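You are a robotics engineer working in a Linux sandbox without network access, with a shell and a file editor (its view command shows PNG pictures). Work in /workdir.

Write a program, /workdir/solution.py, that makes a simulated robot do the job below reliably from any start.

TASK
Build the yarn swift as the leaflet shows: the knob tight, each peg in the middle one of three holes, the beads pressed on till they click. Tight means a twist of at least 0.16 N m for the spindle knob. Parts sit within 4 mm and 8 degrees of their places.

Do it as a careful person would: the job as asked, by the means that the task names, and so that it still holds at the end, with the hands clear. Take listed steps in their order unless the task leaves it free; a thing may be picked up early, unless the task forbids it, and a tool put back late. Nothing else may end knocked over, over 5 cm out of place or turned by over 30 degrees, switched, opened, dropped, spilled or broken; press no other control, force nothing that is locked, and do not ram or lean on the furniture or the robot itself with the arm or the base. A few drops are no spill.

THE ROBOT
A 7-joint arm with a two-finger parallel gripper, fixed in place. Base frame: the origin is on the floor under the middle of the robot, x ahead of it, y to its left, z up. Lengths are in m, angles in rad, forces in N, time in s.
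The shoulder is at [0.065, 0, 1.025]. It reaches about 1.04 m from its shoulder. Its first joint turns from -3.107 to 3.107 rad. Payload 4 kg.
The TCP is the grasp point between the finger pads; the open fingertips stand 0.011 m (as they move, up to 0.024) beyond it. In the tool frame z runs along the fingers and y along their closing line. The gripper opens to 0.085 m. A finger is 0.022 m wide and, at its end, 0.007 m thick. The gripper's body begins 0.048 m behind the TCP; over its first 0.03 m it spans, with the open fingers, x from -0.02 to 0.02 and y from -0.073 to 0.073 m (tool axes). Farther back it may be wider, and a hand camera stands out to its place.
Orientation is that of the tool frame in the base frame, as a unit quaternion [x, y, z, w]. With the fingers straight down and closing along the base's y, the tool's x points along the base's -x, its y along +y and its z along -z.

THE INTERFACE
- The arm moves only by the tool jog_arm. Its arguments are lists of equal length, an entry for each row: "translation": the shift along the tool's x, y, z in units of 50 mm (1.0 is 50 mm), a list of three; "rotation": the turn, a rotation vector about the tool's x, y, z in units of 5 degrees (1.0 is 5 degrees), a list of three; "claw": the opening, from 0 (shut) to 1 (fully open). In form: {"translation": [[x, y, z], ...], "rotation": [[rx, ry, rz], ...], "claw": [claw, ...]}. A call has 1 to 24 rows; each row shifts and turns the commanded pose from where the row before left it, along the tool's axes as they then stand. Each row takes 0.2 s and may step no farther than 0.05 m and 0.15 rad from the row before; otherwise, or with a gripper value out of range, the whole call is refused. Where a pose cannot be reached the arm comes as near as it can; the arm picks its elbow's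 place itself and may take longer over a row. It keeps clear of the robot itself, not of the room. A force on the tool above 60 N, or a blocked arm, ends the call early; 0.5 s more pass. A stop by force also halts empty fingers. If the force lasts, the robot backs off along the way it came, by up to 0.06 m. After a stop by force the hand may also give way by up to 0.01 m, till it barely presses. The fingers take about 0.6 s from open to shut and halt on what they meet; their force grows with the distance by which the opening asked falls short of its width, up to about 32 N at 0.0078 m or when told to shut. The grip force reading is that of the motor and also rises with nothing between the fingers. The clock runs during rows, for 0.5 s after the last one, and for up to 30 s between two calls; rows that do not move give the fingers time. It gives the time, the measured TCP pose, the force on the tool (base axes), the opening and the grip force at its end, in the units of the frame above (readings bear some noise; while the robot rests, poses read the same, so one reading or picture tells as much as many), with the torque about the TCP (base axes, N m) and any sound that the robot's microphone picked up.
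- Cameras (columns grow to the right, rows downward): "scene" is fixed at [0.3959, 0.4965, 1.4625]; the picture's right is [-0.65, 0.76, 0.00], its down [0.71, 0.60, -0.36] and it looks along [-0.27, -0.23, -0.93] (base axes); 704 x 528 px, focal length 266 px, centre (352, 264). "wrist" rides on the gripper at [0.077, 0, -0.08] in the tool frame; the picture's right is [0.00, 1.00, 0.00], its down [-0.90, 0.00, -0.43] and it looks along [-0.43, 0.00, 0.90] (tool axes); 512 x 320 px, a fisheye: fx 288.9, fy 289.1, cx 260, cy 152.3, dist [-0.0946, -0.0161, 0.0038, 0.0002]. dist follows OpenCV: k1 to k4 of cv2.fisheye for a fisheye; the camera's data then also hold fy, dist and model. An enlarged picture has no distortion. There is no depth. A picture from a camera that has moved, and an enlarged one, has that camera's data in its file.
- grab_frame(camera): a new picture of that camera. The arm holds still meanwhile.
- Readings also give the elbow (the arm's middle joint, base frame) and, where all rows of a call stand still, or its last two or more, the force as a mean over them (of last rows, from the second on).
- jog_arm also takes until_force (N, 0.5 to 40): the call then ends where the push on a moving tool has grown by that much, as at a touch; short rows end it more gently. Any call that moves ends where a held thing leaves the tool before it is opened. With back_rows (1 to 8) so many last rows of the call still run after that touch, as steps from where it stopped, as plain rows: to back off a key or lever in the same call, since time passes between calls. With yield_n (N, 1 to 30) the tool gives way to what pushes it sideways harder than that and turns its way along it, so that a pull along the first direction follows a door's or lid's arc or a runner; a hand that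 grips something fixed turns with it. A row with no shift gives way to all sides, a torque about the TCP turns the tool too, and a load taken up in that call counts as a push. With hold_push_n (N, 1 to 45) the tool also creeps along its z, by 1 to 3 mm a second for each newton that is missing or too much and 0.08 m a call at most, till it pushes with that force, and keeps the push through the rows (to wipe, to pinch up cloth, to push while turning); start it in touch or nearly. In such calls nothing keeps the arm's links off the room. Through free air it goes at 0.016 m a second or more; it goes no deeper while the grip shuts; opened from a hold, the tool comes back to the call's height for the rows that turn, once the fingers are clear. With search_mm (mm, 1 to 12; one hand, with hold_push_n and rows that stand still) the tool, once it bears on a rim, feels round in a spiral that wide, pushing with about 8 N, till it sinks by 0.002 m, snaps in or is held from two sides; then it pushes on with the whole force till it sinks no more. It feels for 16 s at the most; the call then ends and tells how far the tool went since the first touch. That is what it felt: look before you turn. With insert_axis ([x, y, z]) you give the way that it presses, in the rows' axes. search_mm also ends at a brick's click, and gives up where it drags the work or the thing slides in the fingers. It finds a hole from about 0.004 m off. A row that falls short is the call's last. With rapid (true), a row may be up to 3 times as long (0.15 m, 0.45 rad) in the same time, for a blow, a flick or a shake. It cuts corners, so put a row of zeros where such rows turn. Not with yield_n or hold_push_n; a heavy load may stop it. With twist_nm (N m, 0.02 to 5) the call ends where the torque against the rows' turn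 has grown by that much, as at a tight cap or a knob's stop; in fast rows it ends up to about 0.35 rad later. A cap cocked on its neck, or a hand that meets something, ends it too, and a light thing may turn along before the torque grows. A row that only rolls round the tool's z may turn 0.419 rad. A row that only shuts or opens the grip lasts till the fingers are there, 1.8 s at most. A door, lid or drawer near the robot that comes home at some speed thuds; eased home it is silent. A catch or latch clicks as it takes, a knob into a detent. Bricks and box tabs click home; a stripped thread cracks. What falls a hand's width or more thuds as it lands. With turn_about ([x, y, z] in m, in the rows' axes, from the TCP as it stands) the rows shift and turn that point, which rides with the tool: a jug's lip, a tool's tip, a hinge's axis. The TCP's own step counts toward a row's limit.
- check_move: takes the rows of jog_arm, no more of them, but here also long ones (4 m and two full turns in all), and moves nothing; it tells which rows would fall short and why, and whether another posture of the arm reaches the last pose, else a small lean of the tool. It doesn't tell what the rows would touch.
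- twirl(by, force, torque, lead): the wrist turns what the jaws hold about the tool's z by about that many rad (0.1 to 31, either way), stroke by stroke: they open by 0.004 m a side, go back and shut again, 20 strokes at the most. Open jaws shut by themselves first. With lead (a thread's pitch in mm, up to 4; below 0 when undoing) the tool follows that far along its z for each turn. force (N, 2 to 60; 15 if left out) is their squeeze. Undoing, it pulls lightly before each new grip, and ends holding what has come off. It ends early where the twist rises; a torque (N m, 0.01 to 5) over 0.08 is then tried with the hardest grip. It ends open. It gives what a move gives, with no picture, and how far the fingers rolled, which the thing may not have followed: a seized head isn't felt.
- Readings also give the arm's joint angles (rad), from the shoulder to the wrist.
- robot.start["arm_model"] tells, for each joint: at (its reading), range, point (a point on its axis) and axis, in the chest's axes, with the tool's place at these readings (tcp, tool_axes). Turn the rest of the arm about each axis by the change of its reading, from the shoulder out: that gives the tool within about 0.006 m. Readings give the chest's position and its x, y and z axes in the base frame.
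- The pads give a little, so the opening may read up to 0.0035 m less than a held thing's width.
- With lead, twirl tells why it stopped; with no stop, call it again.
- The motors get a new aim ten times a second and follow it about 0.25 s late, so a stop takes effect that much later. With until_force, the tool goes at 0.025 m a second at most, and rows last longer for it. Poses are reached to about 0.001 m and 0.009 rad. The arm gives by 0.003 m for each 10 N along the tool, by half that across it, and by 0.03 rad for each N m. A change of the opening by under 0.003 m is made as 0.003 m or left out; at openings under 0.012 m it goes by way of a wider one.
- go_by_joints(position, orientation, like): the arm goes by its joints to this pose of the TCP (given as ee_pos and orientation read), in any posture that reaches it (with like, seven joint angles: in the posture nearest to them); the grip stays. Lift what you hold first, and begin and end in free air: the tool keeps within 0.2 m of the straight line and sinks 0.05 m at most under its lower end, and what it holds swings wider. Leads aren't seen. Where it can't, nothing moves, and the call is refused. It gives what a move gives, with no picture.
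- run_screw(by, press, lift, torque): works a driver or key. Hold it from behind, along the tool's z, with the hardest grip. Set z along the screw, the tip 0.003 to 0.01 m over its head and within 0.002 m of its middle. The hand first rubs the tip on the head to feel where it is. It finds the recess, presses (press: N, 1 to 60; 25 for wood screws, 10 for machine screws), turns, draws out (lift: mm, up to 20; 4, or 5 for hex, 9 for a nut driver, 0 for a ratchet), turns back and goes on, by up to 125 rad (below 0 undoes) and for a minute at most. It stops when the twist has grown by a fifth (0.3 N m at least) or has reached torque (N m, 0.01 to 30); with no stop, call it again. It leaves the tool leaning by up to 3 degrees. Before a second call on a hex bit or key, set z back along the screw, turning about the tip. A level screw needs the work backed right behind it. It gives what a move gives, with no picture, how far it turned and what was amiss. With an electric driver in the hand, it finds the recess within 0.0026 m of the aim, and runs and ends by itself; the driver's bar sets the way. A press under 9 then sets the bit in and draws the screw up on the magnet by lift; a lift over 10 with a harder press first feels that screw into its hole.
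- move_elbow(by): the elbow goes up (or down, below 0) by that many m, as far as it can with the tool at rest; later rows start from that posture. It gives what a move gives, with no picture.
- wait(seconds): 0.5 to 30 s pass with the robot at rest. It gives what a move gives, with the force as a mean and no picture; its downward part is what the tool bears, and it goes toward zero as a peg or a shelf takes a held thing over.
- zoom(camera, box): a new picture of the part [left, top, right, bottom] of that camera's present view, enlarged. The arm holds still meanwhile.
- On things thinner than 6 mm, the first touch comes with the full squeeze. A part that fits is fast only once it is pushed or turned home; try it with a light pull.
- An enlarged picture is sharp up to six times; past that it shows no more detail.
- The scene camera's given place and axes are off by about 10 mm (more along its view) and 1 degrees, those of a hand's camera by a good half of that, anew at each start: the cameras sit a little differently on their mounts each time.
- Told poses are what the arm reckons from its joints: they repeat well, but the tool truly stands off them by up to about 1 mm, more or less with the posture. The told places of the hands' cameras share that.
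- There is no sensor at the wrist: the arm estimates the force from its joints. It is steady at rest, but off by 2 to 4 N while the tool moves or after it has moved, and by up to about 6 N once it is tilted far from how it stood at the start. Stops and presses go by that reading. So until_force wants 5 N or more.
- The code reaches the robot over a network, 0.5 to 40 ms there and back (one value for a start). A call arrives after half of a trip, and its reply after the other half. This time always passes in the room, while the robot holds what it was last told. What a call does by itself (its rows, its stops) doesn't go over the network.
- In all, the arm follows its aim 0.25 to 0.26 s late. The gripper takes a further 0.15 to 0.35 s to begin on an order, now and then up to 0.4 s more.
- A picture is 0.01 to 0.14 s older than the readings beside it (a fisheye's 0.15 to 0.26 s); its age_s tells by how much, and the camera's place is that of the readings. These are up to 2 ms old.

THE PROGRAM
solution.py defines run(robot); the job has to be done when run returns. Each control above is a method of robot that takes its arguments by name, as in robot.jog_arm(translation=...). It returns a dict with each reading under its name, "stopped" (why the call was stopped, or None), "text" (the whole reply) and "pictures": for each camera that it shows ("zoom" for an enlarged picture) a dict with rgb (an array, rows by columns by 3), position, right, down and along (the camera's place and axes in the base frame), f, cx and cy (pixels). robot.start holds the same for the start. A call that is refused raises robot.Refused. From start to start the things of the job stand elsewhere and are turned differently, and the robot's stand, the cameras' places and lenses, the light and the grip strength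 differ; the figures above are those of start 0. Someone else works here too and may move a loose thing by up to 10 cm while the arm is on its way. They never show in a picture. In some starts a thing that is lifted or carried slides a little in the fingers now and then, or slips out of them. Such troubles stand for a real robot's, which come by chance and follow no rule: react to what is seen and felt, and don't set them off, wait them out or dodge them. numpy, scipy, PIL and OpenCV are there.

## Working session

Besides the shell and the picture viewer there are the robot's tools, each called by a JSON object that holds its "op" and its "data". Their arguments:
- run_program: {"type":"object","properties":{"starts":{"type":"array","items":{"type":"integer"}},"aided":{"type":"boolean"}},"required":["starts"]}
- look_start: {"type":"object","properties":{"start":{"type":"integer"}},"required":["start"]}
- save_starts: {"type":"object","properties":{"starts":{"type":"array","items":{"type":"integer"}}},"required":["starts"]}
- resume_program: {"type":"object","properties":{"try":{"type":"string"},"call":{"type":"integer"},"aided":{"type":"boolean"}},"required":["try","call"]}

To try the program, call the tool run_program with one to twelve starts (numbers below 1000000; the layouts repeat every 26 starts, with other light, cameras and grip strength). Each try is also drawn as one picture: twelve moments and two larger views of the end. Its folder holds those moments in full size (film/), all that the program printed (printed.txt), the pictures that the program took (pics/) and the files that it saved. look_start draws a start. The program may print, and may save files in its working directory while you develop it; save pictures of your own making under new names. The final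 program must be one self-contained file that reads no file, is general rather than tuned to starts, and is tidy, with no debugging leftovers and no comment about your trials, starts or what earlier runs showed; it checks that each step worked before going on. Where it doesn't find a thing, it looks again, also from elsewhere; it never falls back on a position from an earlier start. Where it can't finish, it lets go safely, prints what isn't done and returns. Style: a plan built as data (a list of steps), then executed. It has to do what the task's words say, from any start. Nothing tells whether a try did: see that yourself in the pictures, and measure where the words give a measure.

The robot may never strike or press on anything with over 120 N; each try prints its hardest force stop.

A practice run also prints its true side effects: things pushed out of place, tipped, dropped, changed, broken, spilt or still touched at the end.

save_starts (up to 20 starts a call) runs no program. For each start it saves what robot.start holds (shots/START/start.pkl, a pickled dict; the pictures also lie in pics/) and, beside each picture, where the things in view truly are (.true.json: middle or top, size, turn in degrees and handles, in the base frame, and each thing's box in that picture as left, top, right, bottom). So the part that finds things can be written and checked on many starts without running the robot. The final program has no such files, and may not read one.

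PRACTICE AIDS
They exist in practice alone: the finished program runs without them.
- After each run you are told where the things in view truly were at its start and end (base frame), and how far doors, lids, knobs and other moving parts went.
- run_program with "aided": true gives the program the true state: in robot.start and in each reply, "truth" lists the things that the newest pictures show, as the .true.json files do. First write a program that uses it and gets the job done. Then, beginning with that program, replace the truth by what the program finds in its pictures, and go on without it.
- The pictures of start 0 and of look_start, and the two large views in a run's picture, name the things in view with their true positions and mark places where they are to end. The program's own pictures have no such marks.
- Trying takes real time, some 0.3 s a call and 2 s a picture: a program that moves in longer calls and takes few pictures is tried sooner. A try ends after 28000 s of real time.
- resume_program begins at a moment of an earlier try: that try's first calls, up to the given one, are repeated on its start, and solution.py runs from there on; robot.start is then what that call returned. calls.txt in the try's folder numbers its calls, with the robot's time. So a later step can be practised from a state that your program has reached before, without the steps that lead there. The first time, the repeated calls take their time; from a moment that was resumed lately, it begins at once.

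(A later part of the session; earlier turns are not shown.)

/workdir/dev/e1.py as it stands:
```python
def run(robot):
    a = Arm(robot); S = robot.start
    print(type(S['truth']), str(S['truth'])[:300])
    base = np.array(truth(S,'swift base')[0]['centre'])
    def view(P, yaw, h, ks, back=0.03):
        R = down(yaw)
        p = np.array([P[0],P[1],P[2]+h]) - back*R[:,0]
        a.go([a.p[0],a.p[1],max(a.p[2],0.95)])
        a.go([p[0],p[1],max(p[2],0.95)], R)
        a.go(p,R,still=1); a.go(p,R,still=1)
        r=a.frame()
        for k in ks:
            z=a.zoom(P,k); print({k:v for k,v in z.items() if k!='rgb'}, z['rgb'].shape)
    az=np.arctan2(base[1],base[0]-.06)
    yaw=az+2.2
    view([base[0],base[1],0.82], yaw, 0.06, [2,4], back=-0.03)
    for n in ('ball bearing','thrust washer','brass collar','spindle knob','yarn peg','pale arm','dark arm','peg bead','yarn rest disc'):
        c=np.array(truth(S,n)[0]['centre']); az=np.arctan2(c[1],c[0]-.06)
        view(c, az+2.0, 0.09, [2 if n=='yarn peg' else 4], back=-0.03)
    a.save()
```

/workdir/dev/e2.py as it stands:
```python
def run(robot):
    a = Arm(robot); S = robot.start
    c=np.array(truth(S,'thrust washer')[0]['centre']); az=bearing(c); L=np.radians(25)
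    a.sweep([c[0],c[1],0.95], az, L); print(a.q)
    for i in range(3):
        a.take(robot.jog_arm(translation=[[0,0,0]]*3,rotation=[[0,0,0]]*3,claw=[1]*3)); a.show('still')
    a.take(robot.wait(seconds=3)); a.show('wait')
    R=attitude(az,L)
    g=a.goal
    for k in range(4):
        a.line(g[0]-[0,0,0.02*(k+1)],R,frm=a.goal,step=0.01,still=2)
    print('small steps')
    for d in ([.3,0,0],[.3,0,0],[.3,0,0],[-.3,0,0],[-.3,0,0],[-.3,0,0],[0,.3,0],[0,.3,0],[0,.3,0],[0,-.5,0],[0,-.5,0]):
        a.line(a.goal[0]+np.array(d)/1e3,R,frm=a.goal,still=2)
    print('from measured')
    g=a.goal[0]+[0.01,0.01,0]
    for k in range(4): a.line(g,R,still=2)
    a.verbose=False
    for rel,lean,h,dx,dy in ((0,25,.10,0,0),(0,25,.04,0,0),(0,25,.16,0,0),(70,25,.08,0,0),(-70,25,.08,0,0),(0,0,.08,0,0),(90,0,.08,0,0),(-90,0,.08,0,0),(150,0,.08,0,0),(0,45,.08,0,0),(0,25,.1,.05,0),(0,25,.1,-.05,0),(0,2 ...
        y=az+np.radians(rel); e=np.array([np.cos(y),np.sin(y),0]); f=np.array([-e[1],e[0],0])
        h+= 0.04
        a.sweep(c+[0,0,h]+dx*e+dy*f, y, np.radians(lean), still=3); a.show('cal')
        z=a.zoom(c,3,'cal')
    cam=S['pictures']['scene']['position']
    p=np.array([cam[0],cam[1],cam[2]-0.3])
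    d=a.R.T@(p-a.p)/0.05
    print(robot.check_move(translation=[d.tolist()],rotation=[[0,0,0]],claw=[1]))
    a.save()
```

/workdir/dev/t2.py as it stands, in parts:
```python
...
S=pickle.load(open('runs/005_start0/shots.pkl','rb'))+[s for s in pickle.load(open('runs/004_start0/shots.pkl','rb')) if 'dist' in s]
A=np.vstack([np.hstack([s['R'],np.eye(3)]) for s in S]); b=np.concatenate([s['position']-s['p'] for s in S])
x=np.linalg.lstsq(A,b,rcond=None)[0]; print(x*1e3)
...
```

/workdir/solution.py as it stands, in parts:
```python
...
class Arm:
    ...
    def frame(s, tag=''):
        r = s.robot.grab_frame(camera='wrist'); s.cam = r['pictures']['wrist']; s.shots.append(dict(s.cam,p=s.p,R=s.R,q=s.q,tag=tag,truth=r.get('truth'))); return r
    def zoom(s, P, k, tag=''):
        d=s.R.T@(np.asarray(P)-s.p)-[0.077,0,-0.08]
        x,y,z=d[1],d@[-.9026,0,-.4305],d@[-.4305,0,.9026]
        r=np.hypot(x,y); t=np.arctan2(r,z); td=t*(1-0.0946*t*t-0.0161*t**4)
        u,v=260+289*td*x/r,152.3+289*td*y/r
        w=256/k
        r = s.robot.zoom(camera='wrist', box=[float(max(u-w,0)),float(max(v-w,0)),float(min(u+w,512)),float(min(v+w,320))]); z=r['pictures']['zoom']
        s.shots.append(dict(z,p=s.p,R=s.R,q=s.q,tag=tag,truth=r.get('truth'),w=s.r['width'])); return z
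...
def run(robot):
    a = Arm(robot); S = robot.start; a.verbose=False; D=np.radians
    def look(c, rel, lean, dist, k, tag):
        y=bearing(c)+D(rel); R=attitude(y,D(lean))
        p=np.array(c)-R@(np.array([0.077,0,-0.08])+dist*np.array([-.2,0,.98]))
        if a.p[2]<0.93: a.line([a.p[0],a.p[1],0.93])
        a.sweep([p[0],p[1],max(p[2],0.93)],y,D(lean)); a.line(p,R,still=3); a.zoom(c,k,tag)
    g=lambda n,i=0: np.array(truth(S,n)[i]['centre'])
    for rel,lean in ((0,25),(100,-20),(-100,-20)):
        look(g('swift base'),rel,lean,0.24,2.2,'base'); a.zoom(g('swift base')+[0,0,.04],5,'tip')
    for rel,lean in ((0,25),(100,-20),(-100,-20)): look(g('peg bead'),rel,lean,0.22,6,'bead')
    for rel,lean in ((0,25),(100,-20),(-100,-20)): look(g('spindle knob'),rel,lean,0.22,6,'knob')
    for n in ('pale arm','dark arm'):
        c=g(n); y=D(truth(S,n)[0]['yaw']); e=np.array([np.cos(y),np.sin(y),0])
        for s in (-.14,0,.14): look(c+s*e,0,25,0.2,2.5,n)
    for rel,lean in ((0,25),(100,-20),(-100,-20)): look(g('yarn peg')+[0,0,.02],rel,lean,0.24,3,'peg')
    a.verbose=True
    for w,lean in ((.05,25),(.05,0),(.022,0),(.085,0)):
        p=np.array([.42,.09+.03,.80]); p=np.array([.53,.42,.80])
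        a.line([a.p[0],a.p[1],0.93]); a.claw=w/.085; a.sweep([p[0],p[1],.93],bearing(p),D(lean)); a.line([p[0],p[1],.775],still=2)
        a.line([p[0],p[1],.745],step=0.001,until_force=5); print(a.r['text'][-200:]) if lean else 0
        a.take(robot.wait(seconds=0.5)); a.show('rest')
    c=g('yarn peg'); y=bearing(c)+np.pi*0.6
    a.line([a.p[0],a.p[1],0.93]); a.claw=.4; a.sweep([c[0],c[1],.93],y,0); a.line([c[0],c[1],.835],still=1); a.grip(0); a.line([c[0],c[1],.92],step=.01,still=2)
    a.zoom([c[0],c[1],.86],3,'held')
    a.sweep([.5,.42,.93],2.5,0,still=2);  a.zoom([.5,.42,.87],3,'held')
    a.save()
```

View /workdir/tmp/m.png

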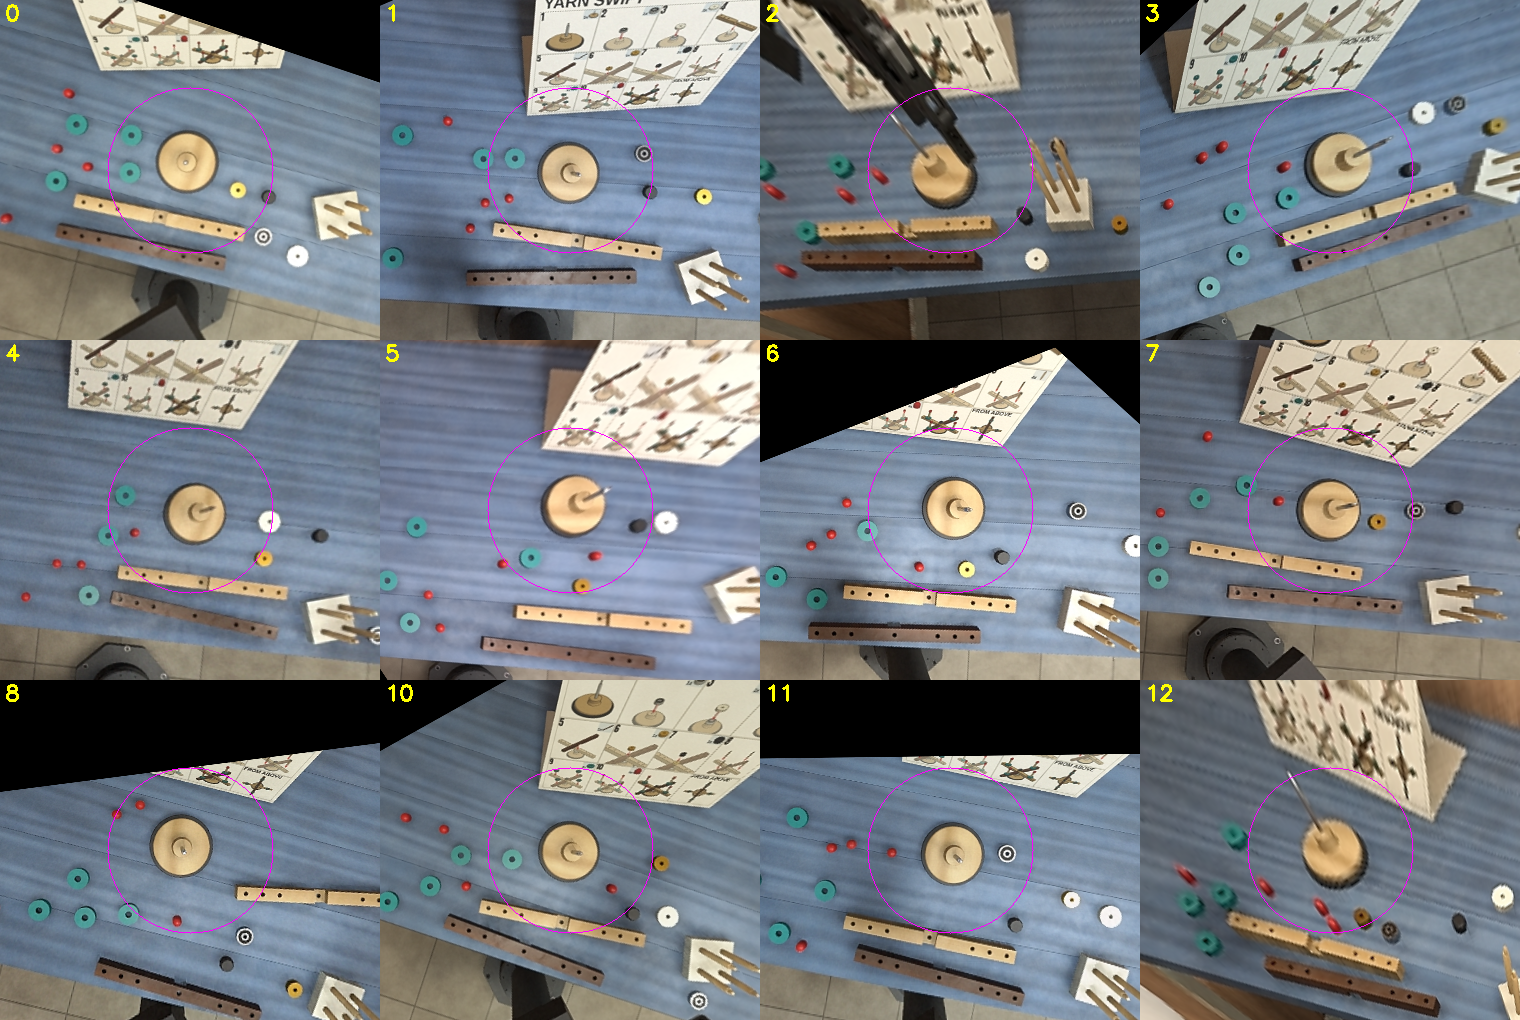

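```bash
cd /workdir; cat > dev/p1.py <<'E'
"""Builds the yarn swift: finds the parts with the hand camera and fits them in the leaflet's order."""
from dataclasses import dataclass, field, replace
from typing import Callable

import cv2
import numpy as np
from scipy.optimize import least_squares
from scipy.spatial.transform import Rotation

MM = 1e-3
DEG = np.pi / 180
UP = np.array([0.0, 0.0, 1.0])
TABLE = 0.74


class Trouble(Exception):
    """A step can't be finished."""


# ---------------------------------------------------------------- geometry

def wrap(angle, period=2 * np.pi):
    return (angle + period / 2) % period - period / 2


def heading(angle):
    """Level unit vectors at these angles from the x axis."""
    angle = np.asarray(angle, float)
    return np.stack([np.cos(angle), np.sin(angle), np.zeros_like(angle)], -1)


def turn(vector):
    return Rotation.from_rotvec(vector).as_matrix()


def turn_between(a, b):
    """The rotation vector from axes a to axes b, given in a."""
    return Rotation.from_matrix(a.T @ b).as_rotvec()


def norm(v):
    return np.linalg.norm(v, axis=-1)


def flat(v):
    return np.asarray(v) * (1, 1, 0)


def at_height(p, z):
    return np.array([p[0], p[1], z])


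@dataclass(frozen=True)
class Pose:
    p: np.ndarray
    R: np.ndarray = field(default_factory=lambda: np.eye(3))

    def __matmul__(self, other):
        return Pose(self.out(other.p), self.R @ other.R)

    def __add__(self, shift):
        return Pose(self.p + shift, self.R)

    def inverse(self):
        return Pose(-self.p @ self.R, self.R.T)

    def out(self, points):
        return np.asarray(points) @ self.R.T + self.p

    def into(self, points):
        return (points - self.p) @ self.R

    @property
    def yaw(self):
        return np.arctan2(self.R[1, 0], self.R[0, 0])

    @property
    def tilt(self):
        return np.arccos(np.clip(self.R[2, 2], -1, 1))


def upright(p, yaw=0.0):
    return Pose(np.asarray(p, float), turn(yaw * UP))


@dataclass(frozen=True)
class Solid:
    """A box, or with round=True a cylinder about z of radius half[0]."""
    pose: Pose
    half: np.ndarray
    round: bool = False

    def distance(self, points):
        q = np.abs(self.pose.into(points))
        if self.round:
            q = np.stack([np.hypot(q[..., 0], q[..., 1]), q[..., 2]], -1) - self.half[::2]
        else:
            q = q - self.half
        return norm(np.maximum(q, 0)) + np.minimum(q.max(-1), 0)


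def cylinder(radius, low, high):
    return Solid(Pose(UP * (low + high) / 2 * MM), np.array([radius, radius, (high - low) / 2]) * MM, True)


def block(x0, x1, width, low, high):
    return Solid(Pose(np.array([x0 + x1, 0, low + high]) / 2 * MM), np.array([x1 - x0, width, high - low]) / 2 * MM)


def distance_to(solids, points):
    nearest = np.full(points.shape[:-1], np.inf)
    for solid in solids:
        nearest = np.minimum(nearest, solid.distance(points))
    return nearest


# ---------------------------------------------------------------- the parts
# A part's frame has its origin in the middle of its underside. Sizes are in mm here. An outline is a
# list of edges, each a row of points with a row of tangents, as seen from an eye in the part's frame.

def circle(radius, z, x=0.0, n=48):
    out = heading(np.arange(n) * 2 * np.pi / n)
    return radius * out + (x, 0, z), np.cross(UP, out)


def near_arc(radius, z, eye, n=16):
    half = 0.85 * np.arccos(min(1.0, radius / max(norm(eye[:2]), 1e-6)))
    out = heading(np.arctan2(eye[1], eye[0]) + np.linspace(-half, half, n if half > 0.3 else 0))
    return radius * out + z * UP, np.cross(UP, out)


def segment(a, b, n):
    a, b = np.array(a, float), np.array(b, float)
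    return a + (np.arange(n)[:, None] + 0.5) / n * (b - a), np.tile((b - a) / norm(b - a), (n, 1))


def flanks(radius, low, high, eye, n=12):
    away = norm(eye[:2])
    if away < 1.6 * radius:
        return []
    sides = radius * heading(np.arctan2(eye[1], eye[0]) + np.array([-1, 1]) * np.arccos(radius / away))
    return [segment(side + low * UP, side + high * UP, n) for side in sides]


def decagon(radius, z):
    corners = radius * heading(np.arange(11) * np.pi / 5) + z * UP
    return [segment(0.9 * a + 0.1 * b, 0.1 * a + 0.9 * b, 5) for a, b in zip(corners, corners[1:])]


def dome(radius, z, eye, n=48):
    """The contour of a ball, where it lies on the ball's upper half."""
    sight = eye - z * UP
    away = norm(sight)
    axes = np.linalg.svd(sight[None])[2]
    out = heading(np.arange(n) * 2 * np.pi / n) @ axes[[1, 2, 0]]
    points = sight * (radius / away) ** 2 + out * radius * np.sqrt(1 - (radius / away) ** 2)
    upper = points[:, 2] > -1.0
    return points[upper] + z * UP, np.cross(sight / away, out)[upper]


def ring_outline(height, *radii):
    return lambda eye: [circle(r, height, n=48 if r > 10 else 32) for r in radii]


def base_outline(eye):
    return [circle(75.3, 5.5, n=72), circle(66, 15.5, n=72), circle(20.8, 40.6), circle(2, 108, n=20),
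            *flanks(4.7, 46, 92, eye)]


def arm_outline(notched_top):
    def outline(eye):
        edges = [circle(5.2, 11 if notched_top else 22, n=32)]
        for end in (-1, 1):
            edges += [circle(5.25, 22, x=end * x, n=32) for x in (100, 140, 180)]
            edges += [segment((end * 18, y, 22), (end * 198, y, 22), 45) for y in (-15, 15)]
            edges += [segment((end * x, -13, 22), (end * x, 13, 22), 8) for x in (200, 15.4)[:1 + notched_top]]
        return edges
    return outline


def knob_outline(eye):
    return decagon(14.05, 18) + decagon(17, 14)


def peg_outline(eye):
    far_side = -flat(eye)
    return [circle(2.8, 101, n=24), near_arc(4, 99.5, far_side), near_arc(6.95, 89, far_side, 24),
            near_arc(6.95, 16, eye, 20), *flanks(6.95, 20, 86, eye, 16)]


def bead_outline(eye):
    return [dome(10.95, 9.5, eye), near_arc(10.95, 0, eye, 20)]


def rack_outline(eye):
    corners = 45 * np.array([[1, 1, 0], [-1, 1, 0], [-1, -1, 0], [1, -1, 0], [1, 1, 0]]) + 21 * UP
    return [segment(a, b, 20) for a, b in zip(corners, corners[1:])]


@dataclass(frozen=True, eq=False)
class Kind:
    name: str
    outline: Callable
    solids: tuple
    width: float            # between the fingers
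    height: float
    colour: str
    face: tuple             # radius and height (mm) at which the colour shows
    period: float = 0.0     # the turn after which it looks the same; 0 if it is round


def ring(name, colour, height, face, *radii):
    return Kind(name, ring_outline(height, *radii), (cylinder(radii[0], 0, height),),
                2 * radii[0] * MM, height * MM, colour, (face, height))


BASE = Kind("base", base_outline, (cylinder(75, 0, 5.5), cylinder(66, 0, 15.5), cylinder(20.8, 0, 40.6),
                                   cylinder(4.7, 0, 94), cylinder(2, 0, 108)), 41.6 * MM, 108 * MM, "wood", (45, 17))
BEARING = ring("ball bearing", "dark", 11, 12.7, 20, 16.3, 9, 5.1)
WASHER = ring("thrust washer", "white", 9, 15, 25, 5.1)
COLLAR = ring("brass collar", "brass", 12, 12, 17.9, 5.1)
DISC = ring("yarn rest disc", "teal", 10, 16, 23.9, 7.5)
PALE_ARM = Kind("pale arm", arm_outline(True), (block(-200, -15.4, 30, 0, 22), block(15.4, 200, 30, 0, 22),
                                                block(-16, 16, 30, 0, 11)), 30 * MM, 22 * MM, "wood", (11, 22), np.pi)
DARK_ARM = Kind("dark arm", arm_outline(False), (block(-200, 200, 30, 0, 22),),
                30 * MM, 22 * MM, "brown", (11, 22), np.pi)
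KNOB = Kind("spindle knob", knob_outline, (cylinder(16, 0, 14), cylinder(13, 0, 18)),
            32.3 * MM, 18 * MM, "dark", (8, 18), np.pi / 5)
PEG = Kind("yarn peg", peg_outline, (cylinder(5, 0, 16), cylinder(6.9, 16, 89), cylinder(3, 89, 101)),
           14 * MM, 101 * MM, "wood", (1.5, 101))
BEAD = Kind("peg bead", bead_outline, (cylinder(10.9, 0, 10), cylinder(6, 0, 18)), 22 * MM, 20 * MM, "red", (7, 17))
RACK = Kind("peg rack", rack_outline, (block(-45, 45, 90, 0, 21),), 90 * MM, 21 * MM, "white", (12, 21), np.pi / 2)


@dataclass(eq=False)
class Thing:
    kind: Kind
    pose: Pose
    fitted: bool = False

    def solids(self):
        return [replace(s, pose=self.pose @ s.pose) for s in self.kind.solids]

    @property
    def top(self):
        return self.pose.out(self.kind.height * UP)


E
cat > dev/p2.py <<'E'
# ---------------------------------------------------------------- pictures

def sample(image, pixels):
    pixels = np.asarray(pixels, np.float32)
    return cv2.remap(image, pixels[..., 0], pixels[..., 1], cv2.INTER_LINEAR, borderMode=cv2.BORDER_CONSTANT)


def told_pose(picture):
    axes = np.column_stack([picture["right"], picture["down"], picture["along"]])
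    return Pose(np.array(picture["position"], float), Rotation.from_matrix(axes).as_matrix())


def project(lens, points):
    """Pixels of points that are given in the camera's frame."""
    x, y, z = np.moveaxis(points, -1, 0)
    if lens.get("model") == "fisheye":
        r = np.hypot(x, y) + 1e-12
        t = np.minimum(np.arctan2(r, z), 1.4)
        scale = t * np.polyval([*lens["dist"][::-1], 1], t * t) / r
    else:
        scale = 1 / np.maximum(z, 1e-4)
    return np.stack([lens["cx"] + lens["f"] * scale * x, lens["cy"] + lens.get("fy", lens["f"]) * scale * y], -1)


@dataclass(frozen=True)
class Match:
    pose: Pose
    quality: float      # the share of the visible outline that lies on an edge of the picture
    count: int          # the visible points of the outline


class View:
    """A picture, with the means to lay a part's outline on its edges."""

    def __init__(self, picture, camera, fingers=np.zeros((0, 4))):
        self.picture, self.camera, self.fingers = picture, camera, fingers
        self.rgb = np.ascontiguousarray(picture["rgb"])
        self.slopes = {}

    def pixels(self, points):
        return project(self.picture, self.camera.into(points))

    def slope(self, blur):
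        """The picture's gradients along columns and rows, and the size of their noise."""
        if blur not in self.slopes:
            image = cv2.GaussianBlur(16 * np.sqrt(self.rgb.astype(np.float32)), (0, 0), blur)
            gx, gy = (cv2.Sobel(image, -1, *d) * blur / 8 for d in ((1, 0), (0, 1)))
            self.slopes[blur] = gx, gy, float(np.median(norm(gx[::4, ::4])))
        return self.slopes[blur]

    def shows(self, points, own=(), others=()):
        """Which points are in the picture and not behind the fingers or these solids."""
        uv = self.pixels(points)
        seen = np.all((uv > 3) & (uv < np.array(self.rgb.shape[1::-1]) - 4), -1)
        rays = self.camera.p - points
        length = norm(rays)
        rays = rays / length[:, None]
        to_ball = self.fingers[:, :3] - points[:, None]
        along = np.clip(np.einsum("nkj,nj->nk", to_ball, rays), 0, length[:, None])
        seen &= np.all(norm(to_ball - along[..., None] * rays[:, None]) > self.fingers[:, 3], 1)
        middle = points.mean(0) if len(points) else self.camera.p
        others = [s for s in others if s.distance(middle) < 0.3]
        steps = np.minimum(np.arange(0, 0.16, 0.003), length[seen, None])
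        path = points[seen, None] + steps[..., None] * rays[seen, None]
        seen[seen] = (distance_to(own, path).min(1) > -0.6 * MM) & (distance_to(others, path).min(1) > 1.5 * MM)
        return seen

    def outline(self, kind, pose, others=()):
        """The visible points of a part's outline and their tangents, in the part's frame."""
        edges = kind.outline(pose.into(self.camera.p) / MM)
        points, tangents = np.vstack([e[0] for e in edges]) * MM, np.vstack([e[1] for e in edges])
        seen = self.shows(pose.out(points), Thing(kind, pose).solids(), others)
        return points[seen], tangents[seen]

    def normals(self, pose, points, tangents):
        uv = self.pixels(pose.out(points))
        along = self.pixels(pose.out(points + 1e-4 * tangents)) - uv
        return uv, along[:, ::-1] * (1, -1) / (norm(along)[:, None] + 1e-12)

    def crossing(self, pixels, normals, blur):
        """The gradient's size across and along an edge with these normals."""
        gx, gy, _ = self.slope(blur)
        a, b = sample(gx, pixels), sample(gy, pixels)
        nx, ny = normals[..., :1], normals[..., 1:]
        return norm(a * nx + b * ny), norm(a * ny - b * nx)

    def slide(self, pose, points, tangents, reach):
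        """The level shift, up to reach, that lays the outline best on edges, and its score."""
        uv, normals = self.normals(pose, points, tangents)
        middle = pose.out(points).mean(0)
        per_metre = (self.pixels(middle + MM * np.eye(3)[:2]) - self.pixels(middle)) / MM
        pixel = 1 / norm(per_metre).max()
        blur = float(np.clip(round(reach / pixel / 20), 1.5, 5))
        steps = np.arange(-int(reach / pixel / blur), int(reach / pixel / blur) + 1) * pixel * blur
        shifts = np.stack(np.meshgrid(steps, steps), -1).reshape(-1, 2)
        shifts = shifts[norm(shifts) <= reach]
        scores = []
        for some in np.array_split(shifts, len(shifts) // 2000 + 1):
            across, along = self.crossing(uv + (some @ per_metre)[:, None], normals[None], blur)
            scores.append(np.tanh((across - along) / 10).mean(1))
        scores = np.concatenate(scores)
        return np.append(shifts[scores.argmax()], 0), scores.max()

    def edges_near(self, uv, normals, width):
        """For each outline pixel, the nearest clear edge within width, and whether there is one."""
        offsets = np.arange(-width - 0.5, width + 0.6, 0.5)
        across, along = self.crossing(uv[:, None] + offsets[:, None] * normals[:, None], normals[:, None], 1.0)
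        inner = across[:, 1:-1]
        peaks = (inner >= across[:, :-2]) & (inner > across[:, 2:]) & (inner > 1.5 * along[:, 1:-1])
        peaks &= inner > max(1.5, 3.5 * self.slope(1.0)[2])
        best = (peaks * np.sqrt(inner) * np.exp(-(offsets[1:-1] / width) ** 2)).argmax(1)
        rows = np.arange(len(uv))
        a, b, c = (across[rows, best + k] for k in range(3))
        found = peaks[rows, best]
        offset = offsets[best + 1] + found * 0.25 * (a - c) / np.minimum(a - 2 * b + c, -1e-6)
        return uv + offset[:, None] * normals, found

    def match(self, kind, pose, reach, others=(), give=(5, 5, 0, 0, 0, 0), yaws=(0,), axes=np.eye(3)):
        """Fits a part near pose. give: how far it may shift (mm) and turn (degrees) along these axes."""
        best = (-np.inf, pose)
        for yaw in yaws:
            start = Pose(pose.p, pose.R @ turn(yaw * UP))
            points, tangents = self.outline(kind, start, others)
            if len(points) >= 16:
                shift, score = self.slide(start, points, tangents, reach)
                best = max(best, (score, start + shift), key=lambda b: b[0])
        start = best[1]
        points, tangents = self.outline(kind, start, others)
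        if len(points) < 16:
            return Match(pose, 0.0, 0)
        spread = np.array(give) * np.repeat([MM, DEG], 3)
        free = np.diag(spread)[spread > 0]
        pivot = start.out(points).mean(0)

        def moved(x):
            change = x @ free
            rotation = turn(axes @ change[3:])
            return Pose(pivot + rotation @ (start.p - pivot) + axes @ change[:3], rotation @ start.R)

        x = np.zeros(len(free))
        for width in (5, 3.5, 2.5, 2):
            uv, normals = self.normals(moved(x), points, tangents)
            edges, found = self.edges_near(uv, normals, width)

            def misses(x):
                return ((self.pixels(moved(x).out(points[found])) - edges[found]) * normals[found]).sum(1)

            x = least_squares(lambda x: np.append(misses(x), 0.5 * x), x, loss="soft_l1" if width > 4 else "cauchy",
                              f_scale=0.7, xtol=1e-4, ftol=1e-4).x
        return Match(moved(x), float((np.abs(misses(x)) < 1.2).sum() / len(points)), len(points))


E
cat > dev/p3.py <<'E'
# ---------------------------------------------------------------- the hand

SHOULDER = np.array([0.06, 0.0, 1.025])
WRIST_TO_TCP = 0.3095
WRIST_REACH = (0.29, 0.712)     # from the shoulder, short of the folded and the stretched arm
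FULL_OPENING = 0.085
PAD_HALF_WIDTH = 0.011


def attitude(yaw, lean):
    """Tool axes with the camera on the side yaw and the fingers leaning out that way."""
    out = heading(yaw)
    x = np.cos(lean) * out + np.sin(lean) * UP
    z = np.sin(lean) * out - np.cos(lean) * UP
    return np.column_stack([x, np.cross(z, x), z])


def yaw_and_lean(axes):
    return np.arctan2(axes[0, 1], -axes[1, 1]), np.arctan2(axes[2, 0], -axes[2, 2])


def bearing(p):
    return np.arctan2(p[1] - SHOULDER[1], p[0] - SHOULDER[0])


def radius(p):
    return norm(flat(p - SHOULDER))


def overreach(tool):
    """How far the wrist would lie outside its working range."""
    stretch = norm(tool.p - WRIST_TO_TCP * tool.R[:, 2] - SHOULDER)
    return max(0.0, stretch - WRIST_REACH[1], WRIST_REACH[0] - stretch)


def fingertip(opening):
    """How far the fingertips stand beyond the TCP; the fingers swing on parallel links."""
    return np.sqrt(0.05715 ** 2 - (0.0366 - (FULL_OPENING - opening) / 2) ** 2) - 0.0331


def finger_balls(opening):
    """Balls (x, y, z, radius) that cover the fingers, in the tool's frame."""
    tip, y = fingertip(opening), opening / 2
    balls = [(x, y + 0.0036, tip - back, 0.0045) for x in (-0.0075, 0, 0.0075) for back in np.arange(4, 40, 6) * MM]
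    for x in (-0.006, 0.006):
        balls += [(x, y + 0.011, tip - 0.026, 0.008), (x, y + 0.014, tip - 0.038, 0.011),
                  (x, y + 0.02, tip - 0.052, 0.013), (x, 0.039 + y / 2, -0.052, 0.015), (x, 0.052, -0.072, 0.016)]
    balls = np.array(balls)
    return np.vstack([balls, balls * (1, -1, 1, 1)])


BODY_BALLS = np.array([(0, y, -0.066, 0.021) for y in (-0.03, -0.01, 0.01, 0.03)]
                      + [(0, 0, -back, 0.046) for back in np.arange(0.115, 0.33, 0.03)]
                      + [(0.08, 0, -0.095, 0.028), (0.055, 0, -0.115, 0.025), (0.06, 0, -0.16, 0.04)])


class Hand:
    """Moves the tool and keeps its latest readings."""

    def __init__(self, robot):
        self.robot = robot
        self.opening = FULL_OPENING
        self.note(robot.start)

    def note(self, reply):
        self.reply = reply
        self.pose = Pose(np.array(reply["ee_pos"], float), Rotation.from_quat(reply["orientation"]).as_matrix())
        self.joints = np.array(reply["joint angles"], float)
        self.force = np.array(reply["ft_force"], float)
        self.width = reply["width"]
        return not reply["stopped"]

    def follow(self, path, still=0, **guard):
        """Runs through these poses, a row each. False if the move was stopped."""
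        steps = [a.inverse() @ b for a, b in zip([self.pose, *path], path)]
        steps += [Pose(np.zeros(3))] * still
        for first in range(0, len(steps), 24):
            rows = steps[first:first + 24]
            if not self.note(self.robot.jog_arm(
                    translation=[(s.p / 0.05).tolist() for s in rows],
                    rotation=[(turn_between(np.eye(3), s.R) / (5 * DEG)).tolist() for s in rows],
                    claw=[float(self.opening / FULL_OPENING)] * len(rows), **guard)):
                return False
        return True

    def line(self, goal, step=0.03, **options):
        shift, rotation = goal.p - self.pose.p, turn_between(self.pose.R, goal.R)
        count = int(np.ceil(max(norm(shift) / step, norm(rotation) / 0.12, 1)))
        return self.follow([Pose(self.pose.p + k * shift, self.pose.R @ turn(k * rotation))
                            for k in np.arange(1, count + 1) / count], **options)

    def shift(self, by, step=0.03, **options):
        return self.line(self.pose + by, step, **options)

    def arc_to(self, goal):
        """The poses of a swing round the shoulder to goal that keeps the last joint in its range."""
        def polar(tool, twist):
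            yaw, lean = yaw_and_lean(tool.R)
            angle = bearing(tool.p)
            return np.array([radius(tool.p), angle, tool.p[2], twist + wrap(yaw - angle - twist), lean])

        start = polar(self.pose, self.joints[6])
        change = polar(goal, 0.0) - start
        length = norm(change[:3] * (1, max(start[0], start[0] + change[0]), 1))
        count = int(np.ceil(max(length / 0.04, np.hypot(change[1] + change[3], change[4]) / 0.12, 1)))
        return [Pose(at_height(SHOULDER + r * heading(angle), z), attitude(angle + twist, lean))
                for r, angle, z, twist, lean in start + np.arange(1, count + 1)[:, None] / count * change]

    def settle(self, goal, point=np.zeros(3), within=0.45 * MM):
        """Brings a point that rides with the tool to where goal puts it, as nearly as the joints allow."""
        for attempt in range(6):
            miss = goal.out(point) - self.pose.out(point)
            askew = norm(turn_between(self.pose.R, goal.R))
            if norm(flat(miss)) < within + attempt * 0.05 * MM and abs(miss[2]) < 1.5 * MM and askew < 0.013:
                return True
            target = goal if askew > 0.01 else self.pose + miss * (0.7 if norm(miss) < 1.5 * MM else 1)
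            if not self.line(target, 0.01, still=2):
                return False
        return True

    def set_opening(self, opening):
        self.opening = float(np.clip(opening, 0, FULL_OPENING))
        self.follow([], still=1)

    def rest(self):
        self.note(self.robot.wait(seconds=0.5))


class Eye:
    """Takes pictures with the hand camera, whose true seat on the hand is found by calibration."""

    def __init__(self, hand):
        self.hand = hand
        self.lens = hand.robot.start["pictures"]["wrist"]
        self.seat = hand.pose.inverse() @ told_pose(self.lens)
        self.correction = Pose(np.zeros(3))
        self.bias = np.zeros(3)

    def camera(self, picture):
        return told_pose(picture) @ self.correction + self.bias

    def look(self, points, margin=0.01):
        """An enlarged picture of these points and what lies within margin of them."""
        self.hand.rest()
        around = (np.reshape(points, (-1, 1, 3)) + margin * heading(np.arange(8) * np.pi / 4)).reshape(-1, 3)
        uv = project(self.lens, (self.hand.pose @ self.seat @ self.correction).into(around))
        size = np.array(self.lens["rgb"].shape[1::-1], float)
        low, high = np.clip(uv.min(0), 0, size), np.clip(uv.max(0), 0, size)
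        half = np.clip((high - low).max() / 2, 40, size[1] / 2)
        middle = np.clip((low + high) / 2, half, size - half)
        box = [*(middle - half).tolist(), *(middle + half).tolist()]
        picture = self.hand.robot.zoom(camera="wrist", box=box)["pictures"]["zoom"]
        balls = np.vstack([finger_balls(self.hand.width), BODY_BALLS[:4]])
        balls[:, :3] = self.hand.pose.out(balls[:, :3])
        return View(picture, self.camera(picture), balls)


E
cat > dev/dbg.py <<'E'

# ---- dev only
import pickle as _pk, os as _os
np.set_printoptions(precision=2, suppress=True, linewidth=170)
_LOG = {'n': 0, 'verbose': False}
_m = View.match
def _match(self, kind, pose, reach, others=(), give=(5,5,0,0,0,0), yaws=(0,), axes=np.eye(3)):
    r = _m(self, kind, pose, reach, others, give, yaws, axes)
    if not hasattr(self, 'no'):
        _LOG['n'] += 1; self.no = _LOG['n']; self.calls = []; self.over = self.rgb.copy()
    pl = lambda q: (q.p, q.R)
    self.calls.append(dict(kind=kind.name, pose=pl(pose), reach=reach, others=[(pl(s.pose), s.half, s.round) for s in others], give=give, yaws=yaws, axes=axes, out=pl(r.pose), q=r.quality))
    if _LOG.get('save', True):
        P, _ = self.outline(kind, r.pose, others)
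        for u in (self.pixels(r.pose.out(P)) if len(P) else []):
            cv2.circle(self.over, tuple(np.round(u).astype(int).tolist()), 1, (255, 0, 255) if r.quality > .5 else (255, 255, 0), -1)
        im = self.over.copy(); cv2.putText(im, str(self.no), (4, 20), 0, .7, (0, 255, 0), 2)
        cv2.imwrite('v%03d.jpg' % self.no, im[..., ::-1])
        _pk.dump(dict(picture={k: v for k, v in self.picture.items() if k != 'rgb'}, png=cv2.imencode('.png', self.rgb)[1], camera=pl(self.camera), fingers=self.fingers, calls=self.calls), open('v%03d.pkl' % self.no, 'wb'))
    if not _LOG.get('quiet'):
        print('   v%d %s q%.2f n%d at' % (self.no, kind.name, r.quality, r.count), (r.pose.p - TABLE*UP) / MM, 'd', (r.pose.p - pose.p) / MM, 'rot', Rotation.from_matrix(r.pose.R @ pose.R.T).as_rotvec() / DEG)
    return r
View.match = _match
_n = Hand.note
def _note(self, reply):
    ok = _n(self, reply)
    extra = {k: v for k, v in reply.items() if k not in ('truth','pictures','text','stopped','time_s','ee_pos','orientation','ft_force','moment','width','grip_force','joint angles','elbow','chest position','chest axes','arm_model')}
    if _LOG['verbose'] or not ok or extra:
        print('   t%.1f' % reply['time_s'], (self.pose.p - TABLE*UP) / MM, 'F', self.force, 'M', reply['moment'], 'w%.1f' % (self.width / MM), (reply['stopped'] or '')[:150], extra or '')
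    return ok
Hand.note = _note
def tru(robot, name, r=None):
    return [t for t in (r or robot.start)['truth'] if t['name'] == name]
def report(robot, *names):
    T = robot.grab_frame(camera='scene')['truth']
    for t in T:
        if t['name'] in names: print('   TRUE', t['name'], t['centre'], t['foot_top_z'], 'yaw', t['yaw'], 'tilt', t['tilt'])
E
cat > dev/e4.py <<'E'
def grasp_pose(kind, pose, yaw, lean, along=0.0):
    R = attitude(yaw, lean); tip = fingertip(kind.width)
    corner = np.array([-PAD_HALF_WIDTH, 0, tip])
    inset = min(PAD_HALF_WIDTH, 0.002 / max(np.tan(lean), 1e-3))
    return Pose(pose.p + 0.0015 * UP + (along - inset) * heading(yaw) - R @ corner, R)
def travel(h, goal, z=0.93):
    if h.pose.p[2] < z - .005: h.line(Pose(at_height(h.pose.p, z), h.pose.R))
    h.follow(h.arc_to(Pose(at_height(goal.p, max(z, goal.p[2])), goal.R))); h.line(goal)
def run(robot):
    h = Hand(robot); e = Eye(h)
    m = np.array([-0.67,0.06,-3.53,7.09,-0.21,4.41]) / 1e3; e.correction = Pose(m[:3], turn(m[3:])); e.bias = np.array([.5,.7,.4]) * MM
    def T(n, k):
        t = tru(robot, n)[0]; return Thing(k, upright(at_height(t['centre'], TABLE), t['yaw'] * DEG))
    base = T('swift base', BASE); done = []; az = bearing(base.pose.p)
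    for n, k, seat, lean, along, pyaw in (('ball bearing', BEARING, 40.5, 25, 0, 0), ('thrust washer', WASHER, 51.5, 25, 0, 0), ('pale arm', PALE_ARM, 60.5, 10, 0, -45), ('dark arm', DARK_ARM, 60.5, 10, -.03, 45), ('brass collar', COLLAR, 82.5, 25, 0, 0)):
        print('==', n); t = T(n, k); lean *= DEG
        yaw = bearing(t.pose.p)
        if k.period: yaw += wrap(t.pose.yaw - yaw, np.pi)
        if k is COLLAR: yaw += -.3
        h.opening = k.width + .014
        travel(h, grasp_pose(k, t.pose, yaw, lean, along) + .06 * UP)
        t.pose = e.look(t.top, .05).match(k, t.pose, .008, give=(5,5,0,0,0,5*bool(k.period))).pose
        if k.period: yaw += wrap(t.pose.yaw - yaw, np.pi)
        g = grasp_pose(k, t.pose, yaw, lean, along)
        h.settle(g + .015 * UP); h.line(g, .004, until_force=8); h.settle(g); h.set_opening(0)
        hold = h.pose.inverse() @ upright(t.pose.p, yaw); print('width', h.width, 'F', h.force)
        h.shift(.03 * UP, .01)
        goal = upright(at_height(base.pose.p, TABLE + .108), az + pyaw * DEG)
        if k is DARK_ARM: goal = upright(goal.p, done[-1].pose.yaw + np.pi / 2)
        side = -.05 * goal.R[:, 0] if not k.period else .04 * goal.R[:, 1]
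        travel(h, (goal + (.02 * UP + side)) @ hold.inverse(), .9)
        v = e.look([base.pose.p, (h.pose @ hold).p], .08)
        cur = h.pose @ hold
        cur = v.match(k, cur, .006, give=(5,2,3,1,5,2*bool(k.period)), axes=cur.R).pose; hold = h.pose.inverse() @ cur
        oth = Thing(k, cur).solids() + [s for d in done for s in d.solids()]
        base.pose = v.match(BASE, base.pose, .008, oth).pose
        if k is DARK_ARM:
            done[-1].pose = v.match(PALE_ARM, done[-1].pose, .003, Thing(k, cur).solids(), give=(2,2,0,0,0,5)).pose
            goal = upright(goal.p, done[-1].pose.yaw + np.pi / 2)
        goal = Pose(at_height(base.pose.p, TABLE + .111), goal.R)
        h.settle(goal @ hold.inverse(), hold.p)
        z = 111
        while z > seat - 1:
            z = max(z - 8, seat - 1)
            ok = h.line(Pose(at_height(goal.p, TABLE + z * MM), goal.R) @ hold.inverse(), .002, until_force=8)
            print('  z', ((h.pose @ hold).p - base.pose.p) / MM, 'F', h.force, 'M', h.reply['moment'], 'ok', ok)
            if not ok: break
        h.set_opening(k.width + .012); h.shift(.03 * UP, .01); h.line(h.pose + (.04 * UP - .02 * goal.R[:, 0]))
        t.pose = Pose(at_height(goal.p, TABLE + seat * MM), goal.R)
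        t.pose = e.look(t.top, .05).match(k, t.pose, .003, base.solids(), give=(3,3,5,0,0,5*bool(k.period))).pose; done.append(t)
        report(robot, n, 'swift base')
E
cat dev/p1.py dev/p2.py dev/p3.py dev/dbg.py dev/e4.py > solution.py; python3 -c "import solution"
```

```text
(no output)
```

{"op": "run_program", "data": {"starts": [0], "aided": true}}

```text
start 0: the program ran to its end; ended at 204 s after 162 calls; force stops 1, the hardest at 64 N; side effects: none; picture: runs/007_start0/film.png
truly, at the start (base frame, m): swift base middle [0.361, 0.499, 0.794], turned 44.0 degrees; ball bearing middle [0.427, 0.255, 0.745], turned 151.0 degrees; thrust washer middle [0.475, 0.172, 0.744], turned 26.0 degrees; brass collar middle [0.431, 0.381, 0.746], turned -102.0 degrees; pale arm middle [0.242, 0.42, 0.751], turned -42.0 degrees; dark arm middle [0.168, 0.381, 0.751], turned -42.0 degrees; yarn peg middle [0.571, 0.198, 0.795], turned 159.0 degrees; yarn rest disc middle [0.28, 0.619, 0.745], turned 57.0 degrees; yarn peg middle [0.589, 0.245, 0.795], turned 159.0 degrees; yarn rest disc middle [0.183, 0.705, 0.745], turned -26.0 degrees; yarn peg middle [0.618, 0.18, 0.795], turned 159.0 degrees; yarn rest disc middle [0.233, 0.546, 0.745], turned 42.0 degrees; yarn peg middle [0.636, 0.227, 0.795], turned 159.0 degrees; yarn rest disc middle [0.074, 0.616, 0.745], turned -55.0 degrees; spindle knob middle [0.485, 0.331, 0.749], turned -41.0 degrees; peg bead middle [0.154, 0.608, 0.75], turned 49.0 degrees
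truly, at the end (base frame, m): swift base middle [0.362, 0.5, 0.794], turned 44.0 degrees; thrust washer middle [0.362, 0.5, 0.797], turned 58.0 degrees; brass collar middle [0.362, 0.5, 0.83], turned -74.0 degrees; pale arm middle [0.362, 0.5, 0.813], turned 169.0 degrees; dark arm middle [0.362, 0.5, 0.813], turned -102.0 degrees; yarn peg middle [0.571, 0.198, 0.795], turned 159.0 degrees; yarn rest disc middle [0.28, 0.619, 0.745], turned 57.0 degrees; yarn peg middle [0.589, 0.245, 0.795], turned 159.0 degrees; yarn rest disc middle [0.183, 0.705, 0.745], turned -26.0 degrees; yarn peg middle [0.618, 0.18, 0.795], turned 159.0 degrees; yarn rest disc middle [0.233, 0.546, 0.745], turned 42.0 degrees; yarn peg middle [0.636, 0.227, 0.795], turned 159.0 degrees; yarn rest disc middle [0.074, 0.616, 0.745], turned -55.0 degrees; spindle knob middle [0.485, 0.331, 0.749], turned -41.0 degrees; peg bead middle [0.154, 0.608, 0.75], turned 49.0 degrees; peg bead middle [0.205, 0.776, 0.75], turned -163.0 degrees
t the tool's z of": [4.014, -4.014], 'stops so far': '1, the hardest at 64 N'}
   t192.5 [360.  496.  139.3] F [ 0.6  1.2 -1.3] M [-0.14, 0.11, -0.08] w35.2  {'mean force': [0.73, 1.15, -1.33], "joints allow a turn about the tool's z of": [4.014, -4.014], 'stops so far': '1, the hardest at 64 N'}
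   t193.7 [360.3 496.8 138.7] F [ 0.9  0.5 -1.1] M [-0.05, 0.12, -0.07] w35.2  {'mean force': [1.07, 0.56, -0.99], "joints allow a turn about the tool's z of": [4.014, -4.014], 'stops so far': '1, the hardest at 64 N'}
   t195.0 [360.3 497.2 130.8] F [ 1.4 -2.4  0.3] M [0.29, 0.2, 0.2] w35.2  {"joints allow a turn about the tool's z of": [4.014, -4.014], 'stops so far': '1, the hardest at 64 N'}
  z [  0.28   0.18 102.8 ] F [ 1.4 -2.4  0.3] M [0.29, 0.2, 0.2] ok True
   t196.3 [359.8 496.8 123.6] F [1.  0.6 1.2] M [-0.25, 0.24, 0.23] w35.2  {"joints allow a turn about the tool's z of": [4.014, -4.014], 'stops so far': '1, the hardest at 64 N'}
  z [-0.25 -0.26 95.6 ] F [1.  0.6 1.2] M [-0.25, 0.24, 0.23] ok True
   t197.8 [359.7 496.3 115. ] F [ 1.3  0.2 -1.5] M [0.01, 0.09, 0.15] w35.2  {"joints allow a turn about the tool's z of": [4.014, -4.014], 'stops so far': '1, the hardest at 64 N'}
  z [-0.3  -0.74 87.  ] F [ 1.3  0.2 -1.5] M [0.01, 0.09, 0.15] ok True
   t198.9 [360.1 496.7 111.8] F [-1.  -3.   4.3] M [-0.28, 0.05, 0.07] w35.2  {"joints allow a turn about the tool's z of": [4.014, -4.014], 'stops so far': '1, the hardest at 64 N'}
  z [ 0.1  -0.38 83.8 ] F [-1.  -3.   4.3] M [-0.28, 0.05, 0.07] ok True
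   t200.5 [359.9 496.7 111.8] F [-0.2  0.8  0.6] M [-0.15, 0.01, 0.04] w48.5  {'mean force': [-0.06, 0.69, 0.45], "joints allow a turn about the tool's z of": [4.189, -4.014], 'stops so far': '1, the hardest at 64 N'}
   t201.8 [360.3 498.1 139.6] F [1.3 1.1 0.2] M [-0.12, 0.08, -0.08] w48.5  {"joints allow a turn about the tool's z of": [4.014, -4.014], 'stops so far': '1, the hardest at 64 N'}
   t202.7 [349.4 480.  179. ] F [ 0.5 -0.8  0.1] M [0.05, 0.07, 0.01] w48.5  {"joints allow a turn about the tool's z of": [4.014, -4.014], 'stops so far': '1, the hardest at 64 N'}
   t203.7 [349.8 480.5 179.1] F [ 0.6 -0.9  0.3] M [0.04, 0.11, 0.02] w48.5  {'mean force': [0.73, -1.03, 0.32], 'stops so far': '1, the hardest at 64 N'}
   v15 brass collar q1.00 n48 at [361.66 500.18  84.52] d [-0.03  0.23  2.02] rot [0. 0. 0.]
   TRUE swift base [0.362, 0.5, 0.794] [0.74, 0.848] yaw 44.0 tilt 0
   TRUE brass collar [0.362, 0.5, 0.83] [0.824, 0.836] yaw -74.0 tilt 0
```

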